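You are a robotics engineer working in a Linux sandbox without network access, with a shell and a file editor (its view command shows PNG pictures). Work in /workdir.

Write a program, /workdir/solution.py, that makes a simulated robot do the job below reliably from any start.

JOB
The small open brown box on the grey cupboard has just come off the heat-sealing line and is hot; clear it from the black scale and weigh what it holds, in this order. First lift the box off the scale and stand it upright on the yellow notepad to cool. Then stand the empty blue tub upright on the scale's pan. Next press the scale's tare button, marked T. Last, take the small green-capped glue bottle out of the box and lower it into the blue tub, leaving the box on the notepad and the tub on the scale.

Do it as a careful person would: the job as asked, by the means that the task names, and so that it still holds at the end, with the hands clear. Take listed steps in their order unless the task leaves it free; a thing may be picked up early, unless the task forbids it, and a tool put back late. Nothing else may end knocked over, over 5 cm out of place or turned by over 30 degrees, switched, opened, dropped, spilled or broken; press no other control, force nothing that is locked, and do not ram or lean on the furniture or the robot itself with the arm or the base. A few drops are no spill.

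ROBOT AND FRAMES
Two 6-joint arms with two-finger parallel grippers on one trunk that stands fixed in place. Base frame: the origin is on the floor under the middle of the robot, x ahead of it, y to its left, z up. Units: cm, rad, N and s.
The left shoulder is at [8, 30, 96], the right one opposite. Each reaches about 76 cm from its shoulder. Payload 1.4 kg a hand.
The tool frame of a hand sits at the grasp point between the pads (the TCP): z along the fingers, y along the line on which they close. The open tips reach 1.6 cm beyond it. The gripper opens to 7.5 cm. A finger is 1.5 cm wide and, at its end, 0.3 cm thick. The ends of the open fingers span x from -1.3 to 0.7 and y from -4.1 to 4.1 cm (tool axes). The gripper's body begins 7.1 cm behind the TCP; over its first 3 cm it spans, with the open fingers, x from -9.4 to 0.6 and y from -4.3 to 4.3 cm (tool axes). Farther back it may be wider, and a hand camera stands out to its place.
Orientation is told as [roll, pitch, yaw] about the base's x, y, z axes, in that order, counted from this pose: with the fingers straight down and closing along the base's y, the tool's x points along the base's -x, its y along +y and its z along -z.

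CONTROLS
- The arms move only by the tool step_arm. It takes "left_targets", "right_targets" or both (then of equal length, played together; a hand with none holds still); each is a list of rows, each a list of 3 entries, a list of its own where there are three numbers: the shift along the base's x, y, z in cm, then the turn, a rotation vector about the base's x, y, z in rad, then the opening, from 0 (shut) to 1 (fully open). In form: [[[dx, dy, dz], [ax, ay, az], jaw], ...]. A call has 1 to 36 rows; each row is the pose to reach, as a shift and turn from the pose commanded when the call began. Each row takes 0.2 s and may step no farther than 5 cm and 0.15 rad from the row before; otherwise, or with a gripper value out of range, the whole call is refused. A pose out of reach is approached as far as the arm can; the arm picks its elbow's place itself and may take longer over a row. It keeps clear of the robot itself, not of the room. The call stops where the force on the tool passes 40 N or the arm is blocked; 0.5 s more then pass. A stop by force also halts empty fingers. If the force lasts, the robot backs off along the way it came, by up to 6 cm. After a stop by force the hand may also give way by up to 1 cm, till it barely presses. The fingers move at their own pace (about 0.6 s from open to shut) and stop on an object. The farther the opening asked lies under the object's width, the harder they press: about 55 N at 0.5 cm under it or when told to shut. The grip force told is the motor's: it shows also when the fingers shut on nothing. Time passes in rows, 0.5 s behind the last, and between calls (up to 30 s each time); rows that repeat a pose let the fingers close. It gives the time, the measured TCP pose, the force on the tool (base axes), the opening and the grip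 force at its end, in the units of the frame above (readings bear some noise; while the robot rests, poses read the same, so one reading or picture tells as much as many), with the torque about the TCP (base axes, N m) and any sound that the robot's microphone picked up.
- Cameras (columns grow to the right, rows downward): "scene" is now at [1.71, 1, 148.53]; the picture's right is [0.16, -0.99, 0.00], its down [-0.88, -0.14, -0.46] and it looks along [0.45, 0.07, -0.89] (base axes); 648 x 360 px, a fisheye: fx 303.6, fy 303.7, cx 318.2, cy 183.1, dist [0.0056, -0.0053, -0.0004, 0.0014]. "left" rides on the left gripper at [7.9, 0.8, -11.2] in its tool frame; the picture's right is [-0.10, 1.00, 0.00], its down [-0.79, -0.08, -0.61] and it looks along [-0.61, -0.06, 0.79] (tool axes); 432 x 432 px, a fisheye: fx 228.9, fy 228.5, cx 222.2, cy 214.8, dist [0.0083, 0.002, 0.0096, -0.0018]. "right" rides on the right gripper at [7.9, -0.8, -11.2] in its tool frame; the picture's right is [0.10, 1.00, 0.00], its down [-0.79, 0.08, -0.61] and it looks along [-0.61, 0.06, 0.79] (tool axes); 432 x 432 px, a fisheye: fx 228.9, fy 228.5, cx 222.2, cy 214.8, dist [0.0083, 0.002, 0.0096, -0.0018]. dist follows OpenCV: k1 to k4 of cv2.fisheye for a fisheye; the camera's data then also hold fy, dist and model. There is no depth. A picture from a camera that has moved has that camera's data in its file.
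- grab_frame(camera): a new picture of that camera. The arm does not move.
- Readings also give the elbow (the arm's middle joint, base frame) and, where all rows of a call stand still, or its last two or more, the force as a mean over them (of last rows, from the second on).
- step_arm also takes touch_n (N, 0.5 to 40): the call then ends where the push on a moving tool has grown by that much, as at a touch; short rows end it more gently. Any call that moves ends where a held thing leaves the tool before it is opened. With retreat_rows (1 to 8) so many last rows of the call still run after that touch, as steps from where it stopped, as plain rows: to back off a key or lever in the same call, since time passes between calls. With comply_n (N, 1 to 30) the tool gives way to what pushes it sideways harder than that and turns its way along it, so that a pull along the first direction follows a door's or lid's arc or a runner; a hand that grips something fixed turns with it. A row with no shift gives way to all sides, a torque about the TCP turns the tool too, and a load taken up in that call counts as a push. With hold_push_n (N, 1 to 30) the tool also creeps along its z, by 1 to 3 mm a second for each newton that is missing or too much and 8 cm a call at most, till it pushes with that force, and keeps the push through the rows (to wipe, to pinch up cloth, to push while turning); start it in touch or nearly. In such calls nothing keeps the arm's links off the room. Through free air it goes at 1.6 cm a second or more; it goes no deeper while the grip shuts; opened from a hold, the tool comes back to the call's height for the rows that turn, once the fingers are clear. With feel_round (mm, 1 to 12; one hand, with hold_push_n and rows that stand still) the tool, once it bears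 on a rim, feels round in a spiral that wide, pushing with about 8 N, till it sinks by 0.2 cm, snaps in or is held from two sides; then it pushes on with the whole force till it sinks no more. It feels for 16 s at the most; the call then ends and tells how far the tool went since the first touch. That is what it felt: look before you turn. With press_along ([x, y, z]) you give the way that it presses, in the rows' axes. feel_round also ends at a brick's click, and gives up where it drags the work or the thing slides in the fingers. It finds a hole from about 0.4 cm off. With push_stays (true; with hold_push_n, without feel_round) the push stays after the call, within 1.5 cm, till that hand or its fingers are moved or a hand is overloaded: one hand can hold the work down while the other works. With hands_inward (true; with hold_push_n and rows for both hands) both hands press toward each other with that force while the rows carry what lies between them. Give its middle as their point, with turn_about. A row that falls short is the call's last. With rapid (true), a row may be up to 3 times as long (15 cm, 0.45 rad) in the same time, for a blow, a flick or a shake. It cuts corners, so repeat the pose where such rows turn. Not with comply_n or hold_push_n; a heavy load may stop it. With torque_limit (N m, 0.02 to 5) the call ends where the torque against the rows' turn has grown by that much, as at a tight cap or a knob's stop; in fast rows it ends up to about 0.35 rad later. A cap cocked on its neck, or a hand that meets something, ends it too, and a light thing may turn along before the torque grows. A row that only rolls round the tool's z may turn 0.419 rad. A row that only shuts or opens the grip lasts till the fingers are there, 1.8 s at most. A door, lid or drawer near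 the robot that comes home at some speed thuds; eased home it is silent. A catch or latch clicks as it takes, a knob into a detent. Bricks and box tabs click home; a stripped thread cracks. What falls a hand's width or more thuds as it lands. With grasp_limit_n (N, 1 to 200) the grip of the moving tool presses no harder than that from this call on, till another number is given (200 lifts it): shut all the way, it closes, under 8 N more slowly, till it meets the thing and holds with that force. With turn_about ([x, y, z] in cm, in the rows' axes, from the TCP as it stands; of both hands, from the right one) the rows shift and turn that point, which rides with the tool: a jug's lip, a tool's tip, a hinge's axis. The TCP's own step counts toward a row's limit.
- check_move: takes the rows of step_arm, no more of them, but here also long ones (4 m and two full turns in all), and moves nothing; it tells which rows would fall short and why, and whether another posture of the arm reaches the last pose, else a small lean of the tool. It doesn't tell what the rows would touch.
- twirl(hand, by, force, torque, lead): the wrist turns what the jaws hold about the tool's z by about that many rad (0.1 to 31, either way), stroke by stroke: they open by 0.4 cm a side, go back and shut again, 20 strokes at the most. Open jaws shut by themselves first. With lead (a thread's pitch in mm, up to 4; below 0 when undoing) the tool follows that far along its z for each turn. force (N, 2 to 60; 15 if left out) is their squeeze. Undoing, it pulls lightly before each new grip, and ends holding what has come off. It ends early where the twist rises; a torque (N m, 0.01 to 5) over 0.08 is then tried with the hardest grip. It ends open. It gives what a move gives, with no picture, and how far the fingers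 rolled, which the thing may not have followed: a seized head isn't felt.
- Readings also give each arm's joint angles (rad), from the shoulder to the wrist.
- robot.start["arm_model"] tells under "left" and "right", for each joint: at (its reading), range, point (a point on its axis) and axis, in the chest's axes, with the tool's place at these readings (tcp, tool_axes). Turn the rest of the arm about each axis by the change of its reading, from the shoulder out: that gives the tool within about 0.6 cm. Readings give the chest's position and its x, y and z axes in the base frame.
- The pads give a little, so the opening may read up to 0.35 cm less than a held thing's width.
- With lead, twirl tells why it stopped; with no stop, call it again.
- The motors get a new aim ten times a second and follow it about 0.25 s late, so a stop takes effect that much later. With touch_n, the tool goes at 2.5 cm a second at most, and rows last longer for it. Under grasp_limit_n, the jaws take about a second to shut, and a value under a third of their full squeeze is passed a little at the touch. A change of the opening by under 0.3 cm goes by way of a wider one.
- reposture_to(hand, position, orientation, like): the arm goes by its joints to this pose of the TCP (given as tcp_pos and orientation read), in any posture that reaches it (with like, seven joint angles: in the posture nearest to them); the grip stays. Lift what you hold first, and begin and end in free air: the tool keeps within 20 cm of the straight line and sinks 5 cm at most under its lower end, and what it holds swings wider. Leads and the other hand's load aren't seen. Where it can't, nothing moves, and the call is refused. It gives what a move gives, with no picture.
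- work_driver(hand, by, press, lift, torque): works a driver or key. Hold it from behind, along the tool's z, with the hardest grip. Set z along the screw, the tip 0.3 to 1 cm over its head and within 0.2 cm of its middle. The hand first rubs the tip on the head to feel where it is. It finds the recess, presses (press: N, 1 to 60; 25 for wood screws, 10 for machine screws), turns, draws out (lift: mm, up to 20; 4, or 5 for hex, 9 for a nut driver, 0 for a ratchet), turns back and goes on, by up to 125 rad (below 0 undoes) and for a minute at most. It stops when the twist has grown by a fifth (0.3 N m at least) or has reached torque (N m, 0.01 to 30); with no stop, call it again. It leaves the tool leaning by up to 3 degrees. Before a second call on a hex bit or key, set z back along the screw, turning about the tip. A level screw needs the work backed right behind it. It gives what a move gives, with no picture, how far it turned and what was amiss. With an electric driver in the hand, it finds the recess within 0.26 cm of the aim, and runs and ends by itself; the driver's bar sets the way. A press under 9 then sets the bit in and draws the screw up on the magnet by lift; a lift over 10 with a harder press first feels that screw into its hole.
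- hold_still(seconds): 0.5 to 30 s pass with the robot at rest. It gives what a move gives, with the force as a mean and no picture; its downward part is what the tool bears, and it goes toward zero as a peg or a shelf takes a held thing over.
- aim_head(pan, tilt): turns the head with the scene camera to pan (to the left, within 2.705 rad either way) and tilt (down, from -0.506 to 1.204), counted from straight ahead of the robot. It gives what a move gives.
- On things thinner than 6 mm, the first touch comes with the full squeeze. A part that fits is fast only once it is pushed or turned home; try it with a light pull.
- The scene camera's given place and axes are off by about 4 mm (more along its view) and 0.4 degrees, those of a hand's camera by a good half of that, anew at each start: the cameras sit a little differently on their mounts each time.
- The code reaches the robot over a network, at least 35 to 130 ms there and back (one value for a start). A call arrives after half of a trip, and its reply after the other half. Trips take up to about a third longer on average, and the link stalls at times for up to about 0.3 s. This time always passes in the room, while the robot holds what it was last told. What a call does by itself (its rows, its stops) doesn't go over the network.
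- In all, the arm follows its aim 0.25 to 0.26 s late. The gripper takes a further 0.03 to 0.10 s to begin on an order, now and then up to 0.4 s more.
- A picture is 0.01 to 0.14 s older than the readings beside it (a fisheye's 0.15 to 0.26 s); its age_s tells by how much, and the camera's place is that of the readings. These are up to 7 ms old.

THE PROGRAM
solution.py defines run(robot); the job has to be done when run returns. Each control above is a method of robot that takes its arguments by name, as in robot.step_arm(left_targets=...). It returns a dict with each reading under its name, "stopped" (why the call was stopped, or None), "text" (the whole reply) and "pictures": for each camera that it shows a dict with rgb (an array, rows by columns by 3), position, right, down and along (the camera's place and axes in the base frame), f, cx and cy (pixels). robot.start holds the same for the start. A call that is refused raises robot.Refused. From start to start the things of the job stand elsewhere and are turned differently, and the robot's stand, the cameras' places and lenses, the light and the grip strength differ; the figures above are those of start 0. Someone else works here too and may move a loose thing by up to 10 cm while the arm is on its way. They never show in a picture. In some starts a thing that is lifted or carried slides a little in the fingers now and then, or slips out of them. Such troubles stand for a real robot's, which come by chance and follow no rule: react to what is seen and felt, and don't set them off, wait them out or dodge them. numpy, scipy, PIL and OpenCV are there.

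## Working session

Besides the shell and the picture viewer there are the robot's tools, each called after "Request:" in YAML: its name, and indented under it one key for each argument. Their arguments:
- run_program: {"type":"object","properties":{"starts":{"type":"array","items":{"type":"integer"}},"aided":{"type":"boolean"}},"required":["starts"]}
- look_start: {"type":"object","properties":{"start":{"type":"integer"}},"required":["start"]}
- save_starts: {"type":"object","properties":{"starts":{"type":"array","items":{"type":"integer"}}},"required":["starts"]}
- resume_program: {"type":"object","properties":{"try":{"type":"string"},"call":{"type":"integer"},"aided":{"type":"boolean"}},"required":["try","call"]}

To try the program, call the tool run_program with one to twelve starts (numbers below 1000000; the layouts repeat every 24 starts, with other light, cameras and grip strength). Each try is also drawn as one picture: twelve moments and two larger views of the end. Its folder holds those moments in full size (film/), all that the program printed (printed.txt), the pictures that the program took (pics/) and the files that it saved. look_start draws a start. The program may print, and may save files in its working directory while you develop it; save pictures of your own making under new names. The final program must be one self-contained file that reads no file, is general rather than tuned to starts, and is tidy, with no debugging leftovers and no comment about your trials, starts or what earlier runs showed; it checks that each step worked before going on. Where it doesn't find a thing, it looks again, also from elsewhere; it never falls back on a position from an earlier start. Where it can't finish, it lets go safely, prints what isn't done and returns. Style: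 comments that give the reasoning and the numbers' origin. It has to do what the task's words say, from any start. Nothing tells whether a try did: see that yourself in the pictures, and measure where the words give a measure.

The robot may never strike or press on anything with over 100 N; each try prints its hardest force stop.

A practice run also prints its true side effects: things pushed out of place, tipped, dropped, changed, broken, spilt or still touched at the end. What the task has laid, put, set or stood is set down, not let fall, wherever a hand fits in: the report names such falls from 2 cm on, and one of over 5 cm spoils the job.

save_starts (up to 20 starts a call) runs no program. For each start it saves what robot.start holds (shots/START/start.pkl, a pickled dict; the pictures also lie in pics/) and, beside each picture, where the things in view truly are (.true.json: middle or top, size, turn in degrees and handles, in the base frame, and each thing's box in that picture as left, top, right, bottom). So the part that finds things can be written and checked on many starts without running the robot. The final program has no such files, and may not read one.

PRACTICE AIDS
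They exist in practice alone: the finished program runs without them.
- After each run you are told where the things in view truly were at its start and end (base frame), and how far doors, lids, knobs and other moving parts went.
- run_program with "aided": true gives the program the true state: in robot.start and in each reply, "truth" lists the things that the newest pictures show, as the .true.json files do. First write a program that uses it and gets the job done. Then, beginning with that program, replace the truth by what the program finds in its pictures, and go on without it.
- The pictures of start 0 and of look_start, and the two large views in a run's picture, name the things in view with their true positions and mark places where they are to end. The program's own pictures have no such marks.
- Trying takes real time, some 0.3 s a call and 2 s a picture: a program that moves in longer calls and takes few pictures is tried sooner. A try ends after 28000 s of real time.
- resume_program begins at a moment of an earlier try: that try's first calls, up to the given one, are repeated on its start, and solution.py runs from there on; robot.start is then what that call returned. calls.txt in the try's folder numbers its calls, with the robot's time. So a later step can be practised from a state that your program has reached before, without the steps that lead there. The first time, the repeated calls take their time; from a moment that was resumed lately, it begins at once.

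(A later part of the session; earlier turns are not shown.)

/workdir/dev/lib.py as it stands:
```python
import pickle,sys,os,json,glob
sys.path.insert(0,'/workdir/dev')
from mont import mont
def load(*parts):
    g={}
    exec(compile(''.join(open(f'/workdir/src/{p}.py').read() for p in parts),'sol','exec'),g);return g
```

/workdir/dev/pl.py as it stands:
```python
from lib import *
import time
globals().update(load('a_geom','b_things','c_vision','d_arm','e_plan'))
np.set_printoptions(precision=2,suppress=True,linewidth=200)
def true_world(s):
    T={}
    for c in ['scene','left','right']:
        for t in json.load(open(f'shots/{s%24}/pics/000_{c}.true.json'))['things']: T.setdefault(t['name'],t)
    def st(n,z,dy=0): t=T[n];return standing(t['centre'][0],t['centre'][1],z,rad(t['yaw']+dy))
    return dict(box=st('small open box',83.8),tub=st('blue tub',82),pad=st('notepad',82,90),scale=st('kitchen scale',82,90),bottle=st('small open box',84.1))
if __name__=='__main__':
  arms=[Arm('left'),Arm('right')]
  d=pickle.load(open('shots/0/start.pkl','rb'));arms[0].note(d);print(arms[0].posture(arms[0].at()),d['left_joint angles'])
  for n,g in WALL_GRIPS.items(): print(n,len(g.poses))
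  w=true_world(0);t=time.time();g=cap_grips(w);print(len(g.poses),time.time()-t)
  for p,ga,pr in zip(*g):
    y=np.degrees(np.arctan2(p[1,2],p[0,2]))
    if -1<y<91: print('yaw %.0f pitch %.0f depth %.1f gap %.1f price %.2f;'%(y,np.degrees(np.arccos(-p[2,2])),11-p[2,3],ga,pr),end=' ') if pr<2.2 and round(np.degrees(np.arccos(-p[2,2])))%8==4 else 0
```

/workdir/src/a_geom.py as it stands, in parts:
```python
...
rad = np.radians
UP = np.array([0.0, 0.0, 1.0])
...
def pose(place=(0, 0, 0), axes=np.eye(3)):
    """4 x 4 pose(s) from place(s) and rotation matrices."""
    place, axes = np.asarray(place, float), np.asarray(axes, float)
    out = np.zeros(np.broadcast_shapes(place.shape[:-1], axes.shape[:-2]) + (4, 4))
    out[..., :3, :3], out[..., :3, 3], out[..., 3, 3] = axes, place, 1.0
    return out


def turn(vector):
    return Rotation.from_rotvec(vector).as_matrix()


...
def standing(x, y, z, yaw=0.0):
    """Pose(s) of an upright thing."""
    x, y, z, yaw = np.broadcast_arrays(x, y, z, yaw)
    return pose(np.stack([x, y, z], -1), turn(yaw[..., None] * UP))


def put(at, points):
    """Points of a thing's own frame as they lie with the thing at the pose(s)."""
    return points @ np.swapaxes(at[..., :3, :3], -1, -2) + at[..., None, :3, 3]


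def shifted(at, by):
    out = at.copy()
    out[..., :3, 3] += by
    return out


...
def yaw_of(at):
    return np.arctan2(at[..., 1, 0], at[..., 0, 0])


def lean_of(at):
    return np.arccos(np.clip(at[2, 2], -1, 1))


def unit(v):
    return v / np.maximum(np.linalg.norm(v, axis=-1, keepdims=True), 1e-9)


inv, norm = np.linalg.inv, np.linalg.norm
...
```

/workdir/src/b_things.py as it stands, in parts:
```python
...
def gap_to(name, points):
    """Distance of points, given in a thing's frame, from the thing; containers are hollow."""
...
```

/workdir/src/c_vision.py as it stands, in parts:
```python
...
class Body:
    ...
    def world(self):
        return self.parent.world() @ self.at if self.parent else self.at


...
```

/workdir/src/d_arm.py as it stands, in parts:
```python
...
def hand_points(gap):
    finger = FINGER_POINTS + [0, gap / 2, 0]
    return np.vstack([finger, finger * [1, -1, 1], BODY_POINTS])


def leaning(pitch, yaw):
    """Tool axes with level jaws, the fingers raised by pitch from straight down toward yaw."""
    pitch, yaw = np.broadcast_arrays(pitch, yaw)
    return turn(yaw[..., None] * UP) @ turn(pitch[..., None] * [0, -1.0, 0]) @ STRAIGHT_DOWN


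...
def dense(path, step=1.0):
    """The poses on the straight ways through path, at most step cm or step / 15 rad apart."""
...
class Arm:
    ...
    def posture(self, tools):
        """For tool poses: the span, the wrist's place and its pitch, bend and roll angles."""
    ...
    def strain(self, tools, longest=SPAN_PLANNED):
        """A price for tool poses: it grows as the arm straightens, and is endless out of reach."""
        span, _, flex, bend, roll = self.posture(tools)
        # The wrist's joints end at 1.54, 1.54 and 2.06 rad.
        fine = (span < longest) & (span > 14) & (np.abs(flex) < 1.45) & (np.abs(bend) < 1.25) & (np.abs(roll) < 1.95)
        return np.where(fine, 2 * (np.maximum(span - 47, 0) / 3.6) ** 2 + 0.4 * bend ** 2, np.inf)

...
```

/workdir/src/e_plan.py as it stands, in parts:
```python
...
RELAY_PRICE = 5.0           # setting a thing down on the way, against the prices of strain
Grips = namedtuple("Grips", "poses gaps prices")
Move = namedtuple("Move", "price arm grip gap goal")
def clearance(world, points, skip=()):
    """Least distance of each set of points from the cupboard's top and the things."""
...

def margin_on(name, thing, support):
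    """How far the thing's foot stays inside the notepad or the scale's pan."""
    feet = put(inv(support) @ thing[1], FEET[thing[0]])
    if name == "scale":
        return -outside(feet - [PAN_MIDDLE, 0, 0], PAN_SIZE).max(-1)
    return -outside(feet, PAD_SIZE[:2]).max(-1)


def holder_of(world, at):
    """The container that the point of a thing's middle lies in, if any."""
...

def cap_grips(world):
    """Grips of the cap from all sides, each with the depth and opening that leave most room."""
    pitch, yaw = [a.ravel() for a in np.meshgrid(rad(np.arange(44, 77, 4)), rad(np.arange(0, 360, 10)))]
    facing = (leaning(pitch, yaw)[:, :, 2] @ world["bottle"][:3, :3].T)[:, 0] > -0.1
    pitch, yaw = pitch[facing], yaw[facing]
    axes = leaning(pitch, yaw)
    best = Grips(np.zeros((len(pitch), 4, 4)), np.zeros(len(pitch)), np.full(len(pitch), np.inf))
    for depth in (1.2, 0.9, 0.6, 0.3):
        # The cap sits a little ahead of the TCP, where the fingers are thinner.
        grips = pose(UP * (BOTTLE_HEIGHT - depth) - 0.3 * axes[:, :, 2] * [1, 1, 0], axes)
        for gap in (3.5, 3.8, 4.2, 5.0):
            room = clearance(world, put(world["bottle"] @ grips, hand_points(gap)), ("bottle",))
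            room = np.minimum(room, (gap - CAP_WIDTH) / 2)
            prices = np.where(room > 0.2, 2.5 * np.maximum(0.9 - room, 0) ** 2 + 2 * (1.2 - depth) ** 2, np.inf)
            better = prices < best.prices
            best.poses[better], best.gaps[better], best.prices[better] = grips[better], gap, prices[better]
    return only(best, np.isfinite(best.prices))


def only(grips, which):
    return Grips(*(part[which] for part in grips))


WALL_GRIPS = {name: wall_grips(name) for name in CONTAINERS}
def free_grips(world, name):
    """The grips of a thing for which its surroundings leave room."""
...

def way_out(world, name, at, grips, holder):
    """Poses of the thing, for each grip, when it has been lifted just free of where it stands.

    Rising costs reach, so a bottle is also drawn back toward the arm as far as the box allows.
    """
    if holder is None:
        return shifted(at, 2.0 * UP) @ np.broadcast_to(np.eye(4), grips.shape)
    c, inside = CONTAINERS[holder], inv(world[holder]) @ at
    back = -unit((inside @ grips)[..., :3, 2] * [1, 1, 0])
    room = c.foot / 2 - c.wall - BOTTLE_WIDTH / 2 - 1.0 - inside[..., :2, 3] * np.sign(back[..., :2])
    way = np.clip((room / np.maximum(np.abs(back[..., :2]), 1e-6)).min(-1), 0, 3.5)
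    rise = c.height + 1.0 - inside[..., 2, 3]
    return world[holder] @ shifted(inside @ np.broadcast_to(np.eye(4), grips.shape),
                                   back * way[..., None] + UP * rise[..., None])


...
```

```bash
cd /workdir; python3 - <<'E'
s=open('src/e_plan.py').read()
a=s.index('def cap_grips');b=s.index('def only(')
s=s[:a]+'''def cap_grips(world):
    """Grips of the standing bottle's cap, each with the bite and opening that leave most room."""
    pitch, yaw = [a.ravel() for a in np.meshgrid(rad(np.arange(44, 73, 4)), rad(np.arange(0, 360, 10)))]
    axes = leaning(pitch, yaw)
    axes = axes[(axes[:, :, 2] @ world["bottle"][:3, :3].T)[:, 0] > -0.05]
    best = Grips(np.zeros((len(axes), 4, 4)), np.zeros(len(axes)), np.full(len(axes), np.inf))
    for bite in (1.9, 1.6, 1.3, 1.05):
        # The fingers' lower edge crosses the cap's axis that far down, 1 cm short of the tips.
        grips = pose(UP * (BOTTLE_HEIGHT - bite) - axes @ [0.7, 0, 0.5], axes)
        for gap in (3.4, 3.8, 4.2, 5.0):
            room = clearance(world, put(world["bottle"] @ grips, hand_points(gap)), ("bottle",))
            room = np.minimum(room, (gap - CAP_WIDTH) / 2)
            prices = np.where(room > 0.15, 4 * np.maximum(0.9 - room, 0) ** 2 + 3 * (1.9 - bite) ** 2, np.inf)
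            better = prices < best.prices
            best.poses[better], best.gaps[better], best.prices[better] = grips[better], gap, prices[better]
    return only(best, np.isfinite(best.prices))


'''+s[b:]
a=s.index('def way_out')
s=s[:a]+'''def way_out(arm, at, grips, holder=None, share=1.0):
    """Tool poses with the thing lifted that share of the way free of where it stands.

    holder is (name, pose) of the container that it stands in. Rising costs reach, so the bottle is
    also drawn back as far as the walls allow and, if that is not enough, tipped toward the arm.
    """
    if holder is None:
        return shifted(at @ grips, 2.0 * share * UP)
    c, frame = CONTAINERS[holder[0]], holder[1]
    foot, tools = (inv(frame) @ at)[..., :3, 3], inv(frame) @ at @ grips
    back = -unit(tools[..., :3, 2] * [1, 1, 0])
    room = c.foot / 2 - c.wall - BOTTLE_WIDTH / 2 - 1.2 - foot[..., :2] * np.sign(back[..., :2])
    way = np.clip((room / np.maximum(np.abs(back[..., :2]), 1e-6)).min(-1), 0, 3.2)
    shift = back * way[..., None] + UP * (c.height + 1.4 - foot[..., 2:])
    # Each degree of tipping shortens the span by about 0.45 cm.
    tip = rad(np.clip((arm.posture(frame @ shifted(tools, shift))[0] - 48.5) / 0.45, 0, 26))
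    pivot = (foot + share * shift) * [1, 1, 0] + UP * c.height
    axes = turn((np.cross(UP, back) * share * tip[..., None]).reshape(-1, 3)).reshape(tip.shape + (3, 3))
    return frame @ pose(pivot, axes) @ shifted(tools, share * shift - pivot)


def visit_prices(arm, places, grips, holder=None):
    """[place, grip]: the strain of standing a thing there, or of taking it from there."""
    at = places[:, None]
    if holder:
        holder = (holder[0], np.broadcast_to(holder[1], places.shape)[:, None])
    return np.maximum(arm.strain(at @ grips), arm.strain(way_out(arm, at, grips, holder)))


def spread_over(at, xs, ys, z, yaws):
    x, y, yaw = [a.ravel() for a in np.meshgrid(xs, ys, yaws)]
    return standing(*at[:3, 3], yaw_of(at)) @ standing(x, y, z, yaw)


TURNS = rad(np.arange(0, 360, 10))
HALF_TURN = standing(0, 0, 0, np.pi)


def in_tub(tub):
    """Places for the bottle along the tub's middle line, and their prices."""
    places = spread_over(tub, [0, -1.4, 1.4, -2.7, 2.7], [0], TUB.floor, TURNS)
    return places, 0.12 * norm(places[:, :2, 3] - tub[:2, 3], axis=1) ** 2


def on_pan(scale):
    return spread_over(scale, [PAN_MIDDLE], [0], SCALE_SIZE[2], TURNS[:18])


def on_pad(pad, least):
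    """Places for the box on the notepad, with their margins to its edge."""
    places = spread_over(pad, np.arange(-12, 12.1, 1.2), np.arange(-7.2, 7.3, 1.2), PAD_SIZE[2], TURNS[:18])
    margins = margin_on("pad", pad, "box", places)
    return places[margins > least], margins[margins > least]


def bottle_prices(arms, world, boxes, tubs):
    """[box, tub]: what the bottle's move would cost with box and tub standing so."""
    inside = inv(world["box"]) @ world["bottle"]
    if holder_of(world, world["bottle"]) != "box" or lean_of(inside) > rad(8):
        return np.zeros((len(boxes), len(tubs)))
    # The grips face along the box's +x, so each box is looked at from its nearer end.
    box = standing(0, 0, TABLE)
    grips = cap_grips({"box": box, "bottle": box @ pose([0, 0, BOX.floor])})
    boxes = np.where(boxes[:, :1, :1] < 0, boxes @ HALF_TURN, boxes)
    best, take, give = np.inf, np.inf, np.inf
    for arm in arms:
        taking = grips.prices + visit_prices(arm, shifted(boxes, BOX.floor * UP), grips.poses, ("box", boxes))
        giving = np.array([(visit_prices(arm, places, grips.poses, ("tub", tub)) + prices[:, None]).min(0)
                           for tub in tubs for places, prices in [in_tub(tub)]])
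        best = np.minimum(best, (taking[:, None] + giving[None]).min(2))
        take, give = np.minimum(take, taking.min(1)), np.minimum(give, giving.min(1))
    return np.minimum(best, take[:, None] + np.minimum(give, 5.0) + RELAY_PRICE)


def goals_for(arms, world, name):
    """Where a thing may end, with prices that take the later steps into account."""
    if name == "bottle":
        return in_tub(world["tub"])
    if name == "tub":
        places = on_pan(world["scale"])
        prices = np.minimum(bottle_prices(arms, world, world["box"][None], places)[0], 20)
    else:
        places, margins = on_pad(world["pad"], 1.0)
        prices = (0.25 * np.maximum(4.0 - margins, 0) ** 2
                  + 0.1 * norm(places[:, :2, 3] - world["pad"][:2, 3], axis=1)
                  + np.minimum(bottle_prices(arms, world, places, on_pan(world["scale"])[::3]).min(1), 30))
    return np.vstack([places, places @ HALF_TURN]), np.tile(prices, 2)


def bare_spots(world, name, yaws, room):
    """Places on the cupboard between scale and notepad, well back from its front edge."""
    scale, pad = world["scale"][:3, 3], world["pad"][:3, 3]
    xs, ys = scale[0] + np.arange(-8, 12, 2.0), np.arange(min(pad[1], scale[1]) - 6, max(pad[1], scale[1]) + 16, 2.0)
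    places = spread_over(standing(0, 0, TABLE), xs, ys, 0, yaws)
    feet = put(places, FEET[name]) + 0.3 * UP
    free = np.all([gap_to(other, put(inv(at), feet * [1, 1, 0] + UP * at[2, 3])).min(-1) > room
                   for other, at in world.items() if other not in (name, "bottle")], axis=0)
    return places[free & (feet[..., 0].min(1) > scale[0] - SCALE_SIZE[0] / 2)]


def relays_for(arms, world, name, goals):
    """Places where a thing can wait for a new grip, priced by the move that is left from there."""
    if name == "bottle":
        on_paper = spread_over(world["pad"], np.arange(-12, 12.1, 2.0), np.arange(-8, 8.1, 2.0), PAD_SIZE[2], [0])
        places = np.vstack([bare_spots(world, name, [0], 2.5), pose(on_paper[:, :3, 3])])
        others = {other: world[other] for other in CONTAINERS}
        room = clearance(others, put(shifted(places, 6 * UP), FEET[name]))
        # Should it topple, it had better not do so near the cupboard's front edge.
        front = np.maximum(world["scale"][0, 3] - 3 - places[:, 0, 3], 0)
        keep = (room > 4) & (front < 7)
        places, extra = places[keep], (0.25 * np.maximum(7 - room, 0) + 0.15 * front)[keep]
        grips, holder = cap_grips({"bottle": standing(0, 0, TABLE)}), ("tub", world["tub"])
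    else:
        places = bare_spots(world, name, TURNS[:18], 1.5)
        extra = np.full(len(places), 2.0)
        if name == "box":
            # A hot box waits where it is anyway, or on the paper, rather than on the bare top.
            turned = spread_over(world["scale"], PAN_MIDDLE + np.array([-1.0, 0]), [-1.5, 0, 1.5], SCALE_SIZE[2], TURNS[:18])
            turned = turned[margin_on("scale", world["scale"], name, turned) > -1.0]
            on_paper, margins = on_pad(world["pad"], -2.0)
            places = np.vstack([places, turned, on_paper])
            extra = np.r_[extra + 2, np.zeros(len(turned)), 0.3 * np.maximum(1.5 - margins, 0) ** 2]
        grips, holder = only(WALL_GRIPS[name], WALL_GRIPS[name].prices < 2.0), None
    onward = np.full(len(places), np.inf)
    worth = np.argsort(goals[1])[:600]
    for arm in arms:
        rest = grips.prices + (visit_prices(arm, goals[0][worth], grips.poses, holder) + goals[1][worth, None]).min(0)
        usable = np.isfinite(rest)
        if usable.any() and len(places):
            onward = np.minimum(onward, (visit_prices(arm, places, grips.poses[usable]) + rest[usable]).min(1))
    prices = onward + extra + RELAY_PRICE
    places, prices = places[np.isfinite(prices)], prices[np.isfinite(prices)]
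    yaws = TURNS if name == "bottle" else TURNS[::18]
    return (places[:, None] @ standing(0, 0, 0, yaws)).reshape(-1, 4, 4), np.repeat(prices, len(yaws))


def holder_at(world, name, at):
    holder = holder_of(world, at) if name == "bottle" else None
    return holder and (holder, world[holder])


def free_way(arm, world, start, end, gap, load=None, skip=(), room=1.0):
    """Poses from start to end, over the lowest arch that is in reach and keeps room from everything."""
    points = hand_points(gap)[::2] if load is None else np.vstack([hand_points(gap)[::2], load])
    room = min(room, *(clearance(world, put(np.array([start, end]), points), skip) - 0.15))
    for rise in (0, 1.5, 3, 5, 8, 11, 14):
        for draw in (0.35 * rise, 0.35 * rise + 5, 0.35 * rise + 10):
            over = [shifted(at, rise * UP - draw * unit((at[:3, 3] - [6, 30 * arm.side, 0]) * [1, 1, 0]))
                    for at in (start, end)]
            path = dense([start, *over, end])
            if np.isfinite(arm.strain(path, SPAN_MOST)).all() and clearance(world, put(path, points), skip).min() > room:
                return [*over, end] if draw else [end]
    return None


def carrying_way(arm, world, name, start, grip, goal):
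    """From the tool pose start to just over the goal, with the thing (and its content) in hand."""
    skip = (name, "bottle") if holder_of(world, world["bottle"]) == name else (name,)
    load = put(inv(grip), SKINS[name])
    if clearance(world, put(goal @ grip, hand_points(4.0)), skip) < 0.2:
        return None
    return free_way(arm, world, start, way_out(arm, goal, grip, holder_at(world, name, goal)), 3.0, load, skip)


def plan_move(arms, world, name, held=None):
    """The cheapest move of a thing toward its goal; held is (arm, grip) once it is in hand."""
    goals = goals_for(arms, world, name)
    start, source = world[name], holder_at(world, name, world[name])
    grips = Grips(held[1][None], np.zeros(1), np.zeros(1)) if held else free_grips(world, name)

    def best_to(places, prices, holder):
        moves = []
        for arm in [held[0]] if held else arms:
            taking = grips.prices + (0 if held else visit_prices(arm, start[None], grips.poses, source)[0])
            usable = only(grips._replace(prices=taking), np.isfinite(taking))
            if not len(usable.poses) or not len(places):
                continue
            total = usable.prices + prices[:, None] + visit_prices(arm, places, usable.poses, holder)
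            for k in np.argsort(total.min(1))[:25]:
                g = np.argmin(total[k])
                lifted = start @ usable.poses[g] if held else way_out(arm, start, usable.poses[g], source)
                if np.isfinite(total[k, g]) and carrying_way(arm, world, name, lifted, usable.poses[g], places[k]):
                    moves.append(Move(total[k, g], arm, usable.poses[g], usable.gaps[g], places[k]))
                    break
        return moves

    moves = best_to(*goals, ("tub", world["tub"]) if name == "bottle" else None)
    if min([move.price for move in moves], default=np.inf) > goals[1].min() + RELAY_PRICE:
        moves += best_to(*relays_for(arms, world, name, goals), None)
    return min(moves, key=lambda move: move.price, default=None)
'''
s=s.replace('''def margin_on(name, thing, support):
    """How far the thing's foot stays inside the notepad or the scale's pan."""
    feet = put(inv(support) @ thing[1], FEET[thing[0]])
    if name == "scale":''','''def margin_on(support, support_at, name, at):
    """How far a thing's foot stays inside the notepad or the scale's pan."""
    feet = put(inv(support_at) @ at, FEET[name])
    if support == "scale":''')
open('src/e_plan.py','w').write(s)
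s=open('dev/pl.py').read()
s=s[:s.index("if __name__")]+'''
def desc(m,w,name):
    t=m.goal@m.grip;p=w[name]@m.grip
    where='tub' if name=='bottle' and holder_of(w,m.goal)=='tub' else {82.0:'table',82.8:'pad',83.8:'pan'}.get(round(m.goal[2,3],1))
    ex=' m%.1f'%margin_on('pad',w['pad'],name,m.goal) if where=='pad' else ''
    if name=='bottle': ex+=' g%.1f'%m.gap
    return '%s %s>%s%s p%.0f d%.1f s%.1f/%.1f (%.1f)'%(name,m.arm.name[0],where,ex,np.degrees(np.arccos(-p[2,2])),{'box':12.2,'tub':8.8,'bottle':11}[name]-m.grip[2,3],m.arm.posture(p)[0],m.arm.posture(t)[0],m.price)
if __name__=='__main__':
  arms=[Arm('left'),Arm('right')]
  for s in map(int,sys.argv[1:]):
    w=true_world(s);out=[];t=time.time()
    for name in ('box','tub','bottle'):
        for k in range(3):
            m=plan_move(arms,w,name)
            if m is None: out.append(name+' NONE');break
            out.append(desc(m,w,name))
            if name=='box': w['bottle']=m.goal@inv(w['box'])@w['bottle']
            w[name]=m.goal
            if {'box':lambda:margin_on('pad',w['pad'],name,m.goal)>.9,'tub':lambda:m.goal[2,3]>83.7,'bottle':lambda:holder_of(w,m.goal)=='tub'}[name](): break
    print(s,' | '.join(out),'%.0fs'%(time.time()-t),flush=True)
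'''
open('dev/pl.py','w').write(s)
E
export OMP_NUM_THREADS=1; (python3 dev/pl.py $(seq 0 11) > /tmp/a.txt 2>&1 &  python3 dev/pl.py $(seq 12 23) > /tmp/b.txt 2>&1; wait); cat /tmp/a.txt /tmp/b.txt
```

```text
0 box l>pad m2.8 p68 d1.0 s40.4/49.2 (9.2) | tub l>pan p64 d0.8 s49.7/39.2 (9.0) | bottle r>table g5.0 p44 d1.1 s43.7/47.0 (5.8) | bottle l>tub g5.0 p60 d1.0 s43.4/41.7 (0.0) 2s
1 box l>pan p56 d1.8 s43.0/45.5 (14.3) | box r>pad m3.0 p68 d1.0 s49.0/45.2 (8.7) | tub l>pan p52 d2.0 s46.0/44.4 (5.9) | bottle r>table g5.0 p44 d1.1 s47.8/45.8 (5.5) | bottle l>tub g5.0 p72 d1.1 s45.6/39.1 (0.0) 4s
2 box l>pad m1.3 p68 d1.0 s38.8/48.6 (11.6) | tub l>pan p60 d1.2 s47.2/39.4 (8.4) | bottle r>table g4.2 p52 d0.7 s48.7/46.9 (7.6) | bottle l>tub g5.0 p56 d1.0 s39.0/42.5 (0.0) 3s
3 box l>pad m-0.4 p68 d1.0 s44.7/49.4 (19.7) | box r>pad m1.6 p60 d1.2 s46.4/46.9 (10.6) | tub l>pan p72 d1.0 s48.4/41.9 (9.2) | bottle r>pad m2.3 g3.8 p52 d0.7 s48.9/47.1 (7.5) | bottle l>tub g5.0 p68 d1.1 s45.2/43.5 (0.0) 3s
4 box r>pad m4.4 p56 d1.8 s45.8/46.2 (2.9) | tub l>pan p60 d1.2 s47.7/47.4 (3.8) | bottle r>tub g4.2 p48 d0.7 s45.0/48.2 (1.8) 1s
5 box l>pad m1.5 p60 d2.0 s44.5/46.5 (6.2) | tub l>pan p52 d1.8 s45.6/45.0 (4.5) | bottle l>tub g3.4 p56 d0.4 s48.8/45.2 (3.5) 1s
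6 box r>pad m2.3 p64 d1.4 s44.3/46.6 (6.3) | tub l>pan p60 d1.2 s45.0/47.1 (5.6) | bottle r>tub g3.4 p56 d0.4 s49.8/47.8 (4.0) 1s
7 box l>pad m2.9 p68 d1.0 s42.5/49.4 (9.0) | tub l>pan p60 d1.2 s48.3/41.5 (7.2) | bottle r>pad m1.3 g5.0 p44 d1.1 s45.1/45.1 (5.9) | bottle r>tub g5.0 p72 d1.1 s34.4/48.6 (0.6) 2s
8 box l>pad m1.2 p68 d1.0 s41.8/49.3 (10.7) | tub l>pan p64 d1.6 s47.9/39.7 (6.4) | bottle r>table g5.0 p44 d1.1 s47.8/46.3 (5.9) | bottle l>tub g5.0 p56 d1.0 s42.3/44.2 (0.0) 3s
9 box l>pad m1.2 p64 d1.4 s39.5/47.4 (9.0) | tub l>pan p48 d2.0 s46.4/44.8 (6.0) | bottle l>tub g3.4 p60 d0.2 s49.8/42.0 (5.0) 1s
10 box l>pad m1.1 p72 d0.6 s38.5/49.1 (14.6) | tub l>pan p64 d2.0 s47.1/40.8 (8.7) | bottle r>pad m2.4 g3.4 p56 d0.4 s48.3/42.9 (8.8) | bottle r>tub g5.0 p72 d1.1 s37.1/49.0 (0.8) 3s
11 box l>pad m-0.0 p68 d1.0 s39.1/49.2 (20.1) | box r>pad m2.9 p64 d1.4 s47.5/46.7 (11.7) | tub l>pan p52 d2.0 s46.1/43.7 (10.2) | bottle r>pad m0.9 g3.4 p60 d0.2 s49.3/47.2 (9.8) | bottle l>tub g5.0 p68 d1.1 s45.5/39.6 (0.0) 3s
12 box l>pad m1.2 p68 d1.0 s40.6/49.2 (10.7) | tub l>pan p60 d1.2 s48.3/40.6 (7.3) | bottle r>table g5.0 p44 d1.1 s48.1/46.4 (6.0) | bottle l>tub g5.0 p60 d1.0 s40.5/41.9 (0.0) 3s
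13 box r>pad m2.8 p72 d0.6 s49.8/43.7 (12.6) | tub l>pan p64 d0.8 s48.7/47.1 (10.4) | bottle r>tub g3.4 p60 d0.2 s49.1/50.5 (7.3) 2s
14 box l>pad m2.8 p60 d2.0 s43.0/46.5 (5.6) | tub l>pan p72 d1.0 s48.7/37.8 (6.2) | bottle l>tub g3.4 p56 d0.4 s49.7/43.6 (3.8) 2s
15 box r>pad m6.4 p56 d1.8 s46.7/44.6 (3.4) | tub l>pan p60 d1.2 s47.1/46.6 (4.6) | bottle r>tub g3.4 p52 d0.7 s47.4/49.1 (3.0) 1s
16 box r>pad m5.3 p60 d2.0 s46.5/37.3 (3.6) | tub l>pan p60 d1.2 s48.3/47.1 (5.1) | bottle r>tub g3.4 p52 d0.7 s41.2/49.3 (3.0) 1s
17 box l>pan p56 d1.8 s42.5/44.6 (17.4) | box r>pad m2.8 p72 d0.6 s49.1/41.5 (11.7) | tub l>pan p52 d2.0 s46.0/43.9 (8.3) | bottle r>pad m0.9 g3.4 p52 d0.7 s49.0/45.6 (7.7) | bottle l>tub g5.0 p72 d1.1 s47.1/38.6 (0.1) 4s
18 box l>pan p56 d1.8 s42.9/45.2 (18.3) | box r>pad m2.4 p68 d1.0 s49.3/44.6 (12.7) | tub l>pan p48 d2.0 s45.4/45.6 (9.7) | bottle r>table g3.4 p56 d0.4 s49.5/44.1 (8.9) | bottle l>tub g5.0 p64 d1.1 s43.5/41.6 (0.0) 3s
19 box l>pad m2.4 p60 d2.0 s43.2/46.8 (5.6) | tub l>pan p64 d2.0 s47.0/39.7 (4.2) | bottle l>tub g3.4 p56 d0.4 s49.4/43.9 (3.6) 1s
20 box l>pad m1.6 p68 d1.0 s42.4/48.5 (9.6) | tub l>pan p52 d1.8 s47.6/45.1 (6.4) | bottle r>table g5.0 p44 d1.1 s46.2/46.0 (5.9) | bottle l>tub g5.0 p60 d1.0 s41.0/43.0 (0.0) 2s
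21 box l>pad m1.6 p72 d0.6 s40.0/50.0 (15.2) | tub l>pan p64 d1.6 s48.1/39.3 (9.6) | bottle r>table g3.8 p56 d0.4 s49.4/35.9 (9.4) | bottle l>tub g5.0 p56 d1.0 s46.1/43.8 (0.0) 3s
22 box r>pad m3.0 p64 d1.4 s47.8/45.0 (5.9) | tub l>pan p60 d1.2 s47.0/43.9 (5.6) | bottle r>tub g3.4 p56 d0.4 s47.7/48.3 (3.9) 1s
23 box l>table p44 d2.0 s45.7/45.6 (16.5) | box r>pad m4.0 p52 d2.0 s44.3/46.4 (6.8) | tub l>pan p64 d2.0 s46.8/39.9 (6.3) | bottle r>table g5.0 p44 d1.1 s47.6/47.1 (5.7) | bottle l>tub g5.0 p64 d1.1 s45.8/40.6 (0.0) 4s
```

```bash
cd /workdir && ls -la . src dev runs && cat src/a_geom.py src/b_things.py
```

```text
.:
total 40
drwxr-xr-x  8 agent agent 4096 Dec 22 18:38 .
drwxr-xr-x 22 root  root  4096 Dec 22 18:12 ..
drwxr-xr-x  2 agent agent 4096 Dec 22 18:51 dev
drwxr-xr-x  2 agent agent 4096 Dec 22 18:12 pics
drwxr-xr-x  8 agent agent 4096 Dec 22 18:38 runs
drwxr-xr-x 26 agent agent 4096 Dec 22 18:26 shots
-rw-r--r--  1 agent agent 6499 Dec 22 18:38 solution.py
drwxr-xr-x  2 agent agent 4096 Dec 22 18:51 src
drwxr-xr-x  3 agent agent 4096 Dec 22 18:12 start0

dev:
total 9720
drwxr-xr-x 2 agent agent    4096 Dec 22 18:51 .
drwxr-xr-x 8 agent agent    4096 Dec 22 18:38 ..
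-rw-r--r-- 1 agent agent    1235 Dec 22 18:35 col.py
-rw-r--r-- 1 agent agent    2278 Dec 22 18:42 err.py
-rw-r--r-- 1 agent agent    1409 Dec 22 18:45 jo.py
-rw-r--r-- 1 agent agent     811 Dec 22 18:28 kin0.py
-rw-r--r-- 1 agent agent     217 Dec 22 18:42 lib.py
-rw-r--r-- 1 agent agent 1718375 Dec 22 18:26 m0.png
-rw-r--r-- 1 agent agent 1729876 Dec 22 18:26 m1.png
-rw-r--r-- 1 agent agent 1681670 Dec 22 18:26 m2.png
-rw-r--r-- 1 agent agent 1730680 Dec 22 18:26 m3.png
-rw-r--r-- 1 agent agent     882 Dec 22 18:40 mont.py
-rw-r--r-- 1 agent agent    1777 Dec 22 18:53 pl.py
-rw-r--r-- 1 agent agent    2378 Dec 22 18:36 reach.py
-rw-r--r-- 1 agent agent    2561 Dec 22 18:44 shape.py
-rw-r--r-- 1 agent agent     782 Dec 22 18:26 tab.py
-rw-r--r-- 1 agent agent     818 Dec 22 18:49 tips.py
-rw-r--r-- 1 agent agent    1970 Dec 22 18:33 tri.py
-rw-r--r-- 1 agent agent 1116757 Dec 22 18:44 z.png
-rw-r--r-- 1 agent agent 1233554 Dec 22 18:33 z2.png
-rw-r--r-- 1 agent agent  668903 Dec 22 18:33 z3.png

runs:
total 32
drwxr-xr-x 8 agent agent 4096 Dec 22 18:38 .
drwxr-xr-x 8 agent agent 4096 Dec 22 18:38 ..
drwxr-xr-x 3 agent agent 4096 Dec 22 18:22 002_start1
drwxr-xr-x 4 agent agent 4096 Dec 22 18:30 004_start0
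drwxr-xr-x 4 agent agent 4096 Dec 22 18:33 005_start0
drwxr-xr-x 4 agent agent 4096 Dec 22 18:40 006_start4
drwxr-xr-x 4 agent agent 4096 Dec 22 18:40 006_start5
drwxr-xr-x 4 agent agent 4096 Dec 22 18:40 006_start9

src:
total 56
drwxr-xr-x 2 agent agent  4096 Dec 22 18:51 .
drwxr-xr-x 8 agent agent  4096 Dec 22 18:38 ..
-rw-r--r-- 1 agent agent  4644 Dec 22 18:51 a_geom.py
-rw-r--r-- 1 agent agent  3802 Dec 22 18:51 b_things.py
-rw-r--r-- 1 agent agent  8038 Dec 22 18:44 c_vision.py
-rw-r--r-- 1 agent agent  5263 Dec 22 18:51 d_arm.py
-rw-r--r-- 1 agent agent 15329 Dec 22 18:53 e_plan.py
-rw-r--r-- 1 agent agent  1891 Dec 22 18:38 explore1.py
from collections import namedtuple

import cv2
import numpy as np
from scipy.spatial import ConvexHull
from scipy.spatial.transform import Rotation

rad = np.radians
UP = np.array([0.0, 0.0, 1.0])


# ------------------------------------------------------------------ geometry

def pose(place=(0, 0, 0), axes=np.eye(3)):
    """4 x 4 pose(s) from place(s) and rotation matrices."""
    place, axes = np.asarray(place, float), np.asarray(axes, float)
    out = np.zeros(np.broadcast_shapes(place.shape[:-1], axes.shape[:-2]) + (4, 4))
    out[..., :3, :3], out[..., :3, 3], out[..., 3, 3] = axes, place, 1.0
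    return out


def turn(vector):
    return Rotation.from_rotvec(vector).as_matrix()


def turn_of(axes):
    return Rotation.from_matrix(axes).as_rotvec()


def standing(x, y, z, yaw=0.0):
    """Pose(s) of an upright thing."""
    x, y, z, yaw = np.broadcast_arrays(x, y, z, yaw)
    return pose(np.stack([x, y, z], -1), turn(yaw[..., None] * UP))


def put(at, points):
    """Points of a thing's own frame as they lie with the thing at the pose(s)."""
    return points @ np.swapaxes(at[..., :3, :3], -1, -2) + at[..., None, :3, 3]


def shifted(at, by):
    out = at.copy()
    out[..., :3, 3] += by
    return out


def nudged(at, change):
    """The pose shifted by change[:3] and turned about its own origin by change[3:]."""
    return pose(at[:3, 3] + change[:3], turn(change[3:]) @ at[:3, :3])


def change_between(old, new):
    return np.r_[new[:3, 3] - old[:3, 3], turn_of(new[:3, :3] @ old[:3, :3].T)]


def yaw_of(at):
    return np.arctan2(at[..., 1, 0], at[..., 0, 0])


def lean_of(at):
    return np.arccos(np.clip(at[2, 2], -1, 1))


def unit(v):
    return v / np.maximum(np.linalg.norm(v, axis=-1, keepdims=True), 1e-9)


inv, norm = np.linalg.inv, np.linalg.norm


def ring(length, width, corner, z, middle=(0, 0)):
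    """Outline of a level rectangle with rounded corners."""
    points = []
    for quarter, (sx, sy) in enumerate([(1, 1), (-1, 1), (-1, -1), (1, -1)]):
        for a in (quarter + np.linspace(0, 1, 6 if corner else 1)) * np.pi / 2:
            points.append([middle[0] + sx * (length / 2 - corner) + corner * np.cos(a),
                           middle[1] + sy * (width / 2 - corner) + corner * np.sin(a), z])
    return np.unique(np.round(points, 6), axis=0)


def disc(diameter, z, middle=(0, 0)):
    return ring(diameter, diameter, diameter / 2, z, middle)


def block(x, y, z):
    return np.array([[a, b, c] for a in x for b in y for c in z], float)


class Solid:
    """The convex hull of some points: for outlines, hiding and clearances."""

    def __init__(self, *points):
        hull = ConvexHull(np.vstack(points))
        self.corners = hull.points[hull.vertices]
        self.faces = hull.equations
        self.planes = np.unique(np.round(self.faces, 5), axis=0)
        edges = [(i, j, np.delete(hull.simplices[i], k))
                 for i, near in enumerate(hull.neighbors) for k, j in enumerate(near) if i < j]
        self.sides = np.array([e[:2] for e in edges])
        self.ends = hull.points[np.array([e[2] for e in edges])]

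    def gap(self, points):
        """Distance from the solid (a little short off its edges), negative inside."""
        return (points @ self.planes[:, :3].T + self.planes[:, 3]).max(-1)

    def hides(self, eye, points, margin):
        """Which lines of sight from the eye to the points cross the solid grown by margin."""
        start = self.planes[:, :3] @ eye + self.planes[:, 3] - margin
        if start.max() < 0:
            return np.zeros(len(points), bool)
        rate = (points - eye) @ self.planes[:, :3].T
        cut = -start / np.where(np.abs(rate) < 1e-9, 1e-9, rate)
        enter = np.where(rate < 0, cut, 0).max(1)
        leave = np.where(rate >= 0, cut, 1).min(1)
        return enter < np.minimum(leave, 1)

    def outline(self, eye, step):
        """Points of the silhouette, step rad apart as the eye sees them, and their outward ways."""
        facing = self.faces[:, :3] @ eye + self.faces[:, 3] > 0
        a, b = np.swapaxes(self.ends[facing[self.sides[:, 0]] != facing[self.sides[:, 1]]], 0, 1)
        if not len(a):
            return np.zeros((0, 3)), np.zeros((0, 3))
        out = unit(np.cross(a - eye, b - eye))
        out *= np.sign(((a - self.corners.mean(0)) * out).sum(1))[:, None]
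        arcs = norm(unit(a - eye) - unit(b - eye), axis=1)
        marks = np.arange(step / 2, arcs.sum(), step)
        edge = np.searchsorted(np.cumsum(arcs), marks)
        share = ((np.cumsum(arcs)[edge] - marks) / arcs[edge])[:, None]
        return a[edge] * share + b[edge] * (1 - share), out[edge]


# ------------------------------------------------------------------ the things
# Shapes in cm, measured on the things themselves. Each frame sits in the middle of the
# thing's foot, with x along its long side.

TABLE = 82.0                                # the cupboard's top above the floor
# Open containers: rim (length, width), foot, height, corner radius, wall and floor thickness.
Container = namedtuple("Container", "rim foot height corner wall floor")
BOX = Container(np.array([13.0, 8.2]), np.array([13.0, 8.2]), 12.2, 0.0, 0.3, 0.3)
TUB = Container(np.array([12.9, 7.7]), np.array([11.25, 6.42]), 8.8, 1.0, 0.3, 0.4)
CONTAINERS = {"box": BOX, "tub": TUB}
PAD_SIZE = (29.7, 21.0, 0.8)
SCALE_SIZE = (22.0, 17.0, 1.8)              # x leads from the display to the pan
PAN_MIDDLE, PAN_SIZE = 1.8, (14.0, 14.6)
BUTTON = np.array([-8.6, -5.5, 2.1])        # top of the T key
DISPLAY = np.array([-8.7, 0.0, 1.9])
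DISPLAY_SIZE = (2.5, 6.05)
BOTTLE_HEIGHT, BOTTLE_WIDTH, CAP_HEIGHT, CAP_WIDTH = 11.0, 3.2, 2.2, 2.7

SHAPES = {
    "box": Solid(ring(*BOX.foot, 0, 0), ring(*BOX.rim, 0, BOX.height)),
    "tub": Solid(ring(10.35, 5.5, 0.3, 0), ring(*TUB.foot + 0.1, 0.8, 0.5),
                 ring(*TUB.rim, TUB.corner, TUB.height)),
    "pad": Solid(ring(*PAD_SIZE[:2], 0, 0), ring(*PAD_SIZE[:2], 0, PAD_SIZE[2])),
    "scale": Solid(ring(*SCALE_SIZE[:2], 2.0, 1.4), ring(*SCALE_SIZE[:2], 2.0, SCALE_SIZE[2])),
    "display": Solid(*(ring(*DISPLAY_SIZE, 0, DISPLAY[2] - d, DISPLAY) for d in (0, 0.02))),
    "bottle": Solid(disc(BOTTLE_WIDTH, 0), disc(BOTTLE_WIDTH, BOTTLE_HEIGHT - CAP_HEIGHT - 0.6),
                    disc(CAP_WIDTH, BOTTLE_HEIGHT)),
    "cap": Solid(disc(CAP_WIDTH, BOTTLE_HEIGHT - CAP_HEIGHT), disc(CAP_WIDTH, BOTTLE_HEIGHT)),
}


def outside(points, size, corner=0.0):
    """Level distance of points from a rounded rectangle about the origin, negative inside."""
    over = np.abs(points[..., :2]) - (np.asarray(size) / 2 - corner)
    return norm(np.maximum(over, 0), axis=-1) + np.minimum(over.max(-1), 0) - corner


def gap_to(name, points):
    """Distance of points, given in a thing's frame, from the thing; containers are hollow."""
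    z = points[..., 2]
    if name in CONTAINERS:
        c = CONTAINERS[name]
        size = c.foot + (c.rim - c.foot) * np.clip(z / c.height, 0, 1)[..., None]
        aside = outside(points, size, c.corner)
        aside = np.where(z < c.floor - 0.2, aside, np.abs(aside + c.wall / 2) - c.wall / 2)
        above = np.maximum(z - c.height, -z)
    elif name == "bottle":
        width = np.where(z > BOTTLE_HEIGHT - CAP_HEIGHT, CAP_WIDTH, BOTTLE_WIDTH)
        aside, above = norm(points[..., :2], axis=-1) - width / 2, np.maximum(z - BOTTLE_HEIGHT, -z)
    else:
        size = PAD_SIZE if name == "pad" else SCALE_SIZE
        aside, above = outside(points, size[:2]), z - size[2]
    return np.hypot(np.maximum(aside, 0), np.maximum(above, 0)) + np.minimum(np.maximum(aside, above), 0)


def along_edges(corners, edges, step):
    return np.vstack([np.linspace(corners[a], corners[b], int(norm(corners[a] - corners[b]) / step) + 2)
                      for a, b in edges])


def skin(name):
    """Points all over a thing that can be carried, to test where it fits."""
    if name == "bottle":
        return np.vstack([disc(BOTTLE_WIDTH, z)[::2] for z in np.arange(0, BOTTLE_HEIGHT + 0.1, 1.0)])
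    c = CONTAINERS[name]
    loops = [block([-l / 2, l / 2], [-w / 2, w / 2], [z])
             for z in np.linspace(0, c.height, 5) for l, w in [c.foot + (c.rim - c.foot) * z / c.height]]
    return np.vstack([along_edges(loop, [(0, 1), (1, 3), (3, 2), (2, 0)], 1.5) for loop in loops])


SKINS = {name: skin(name) for name in ("box", "tub", "bottle")}
FEET = {name: points[points[:, 2] == 0] for name, points in SKINS.items()}
```

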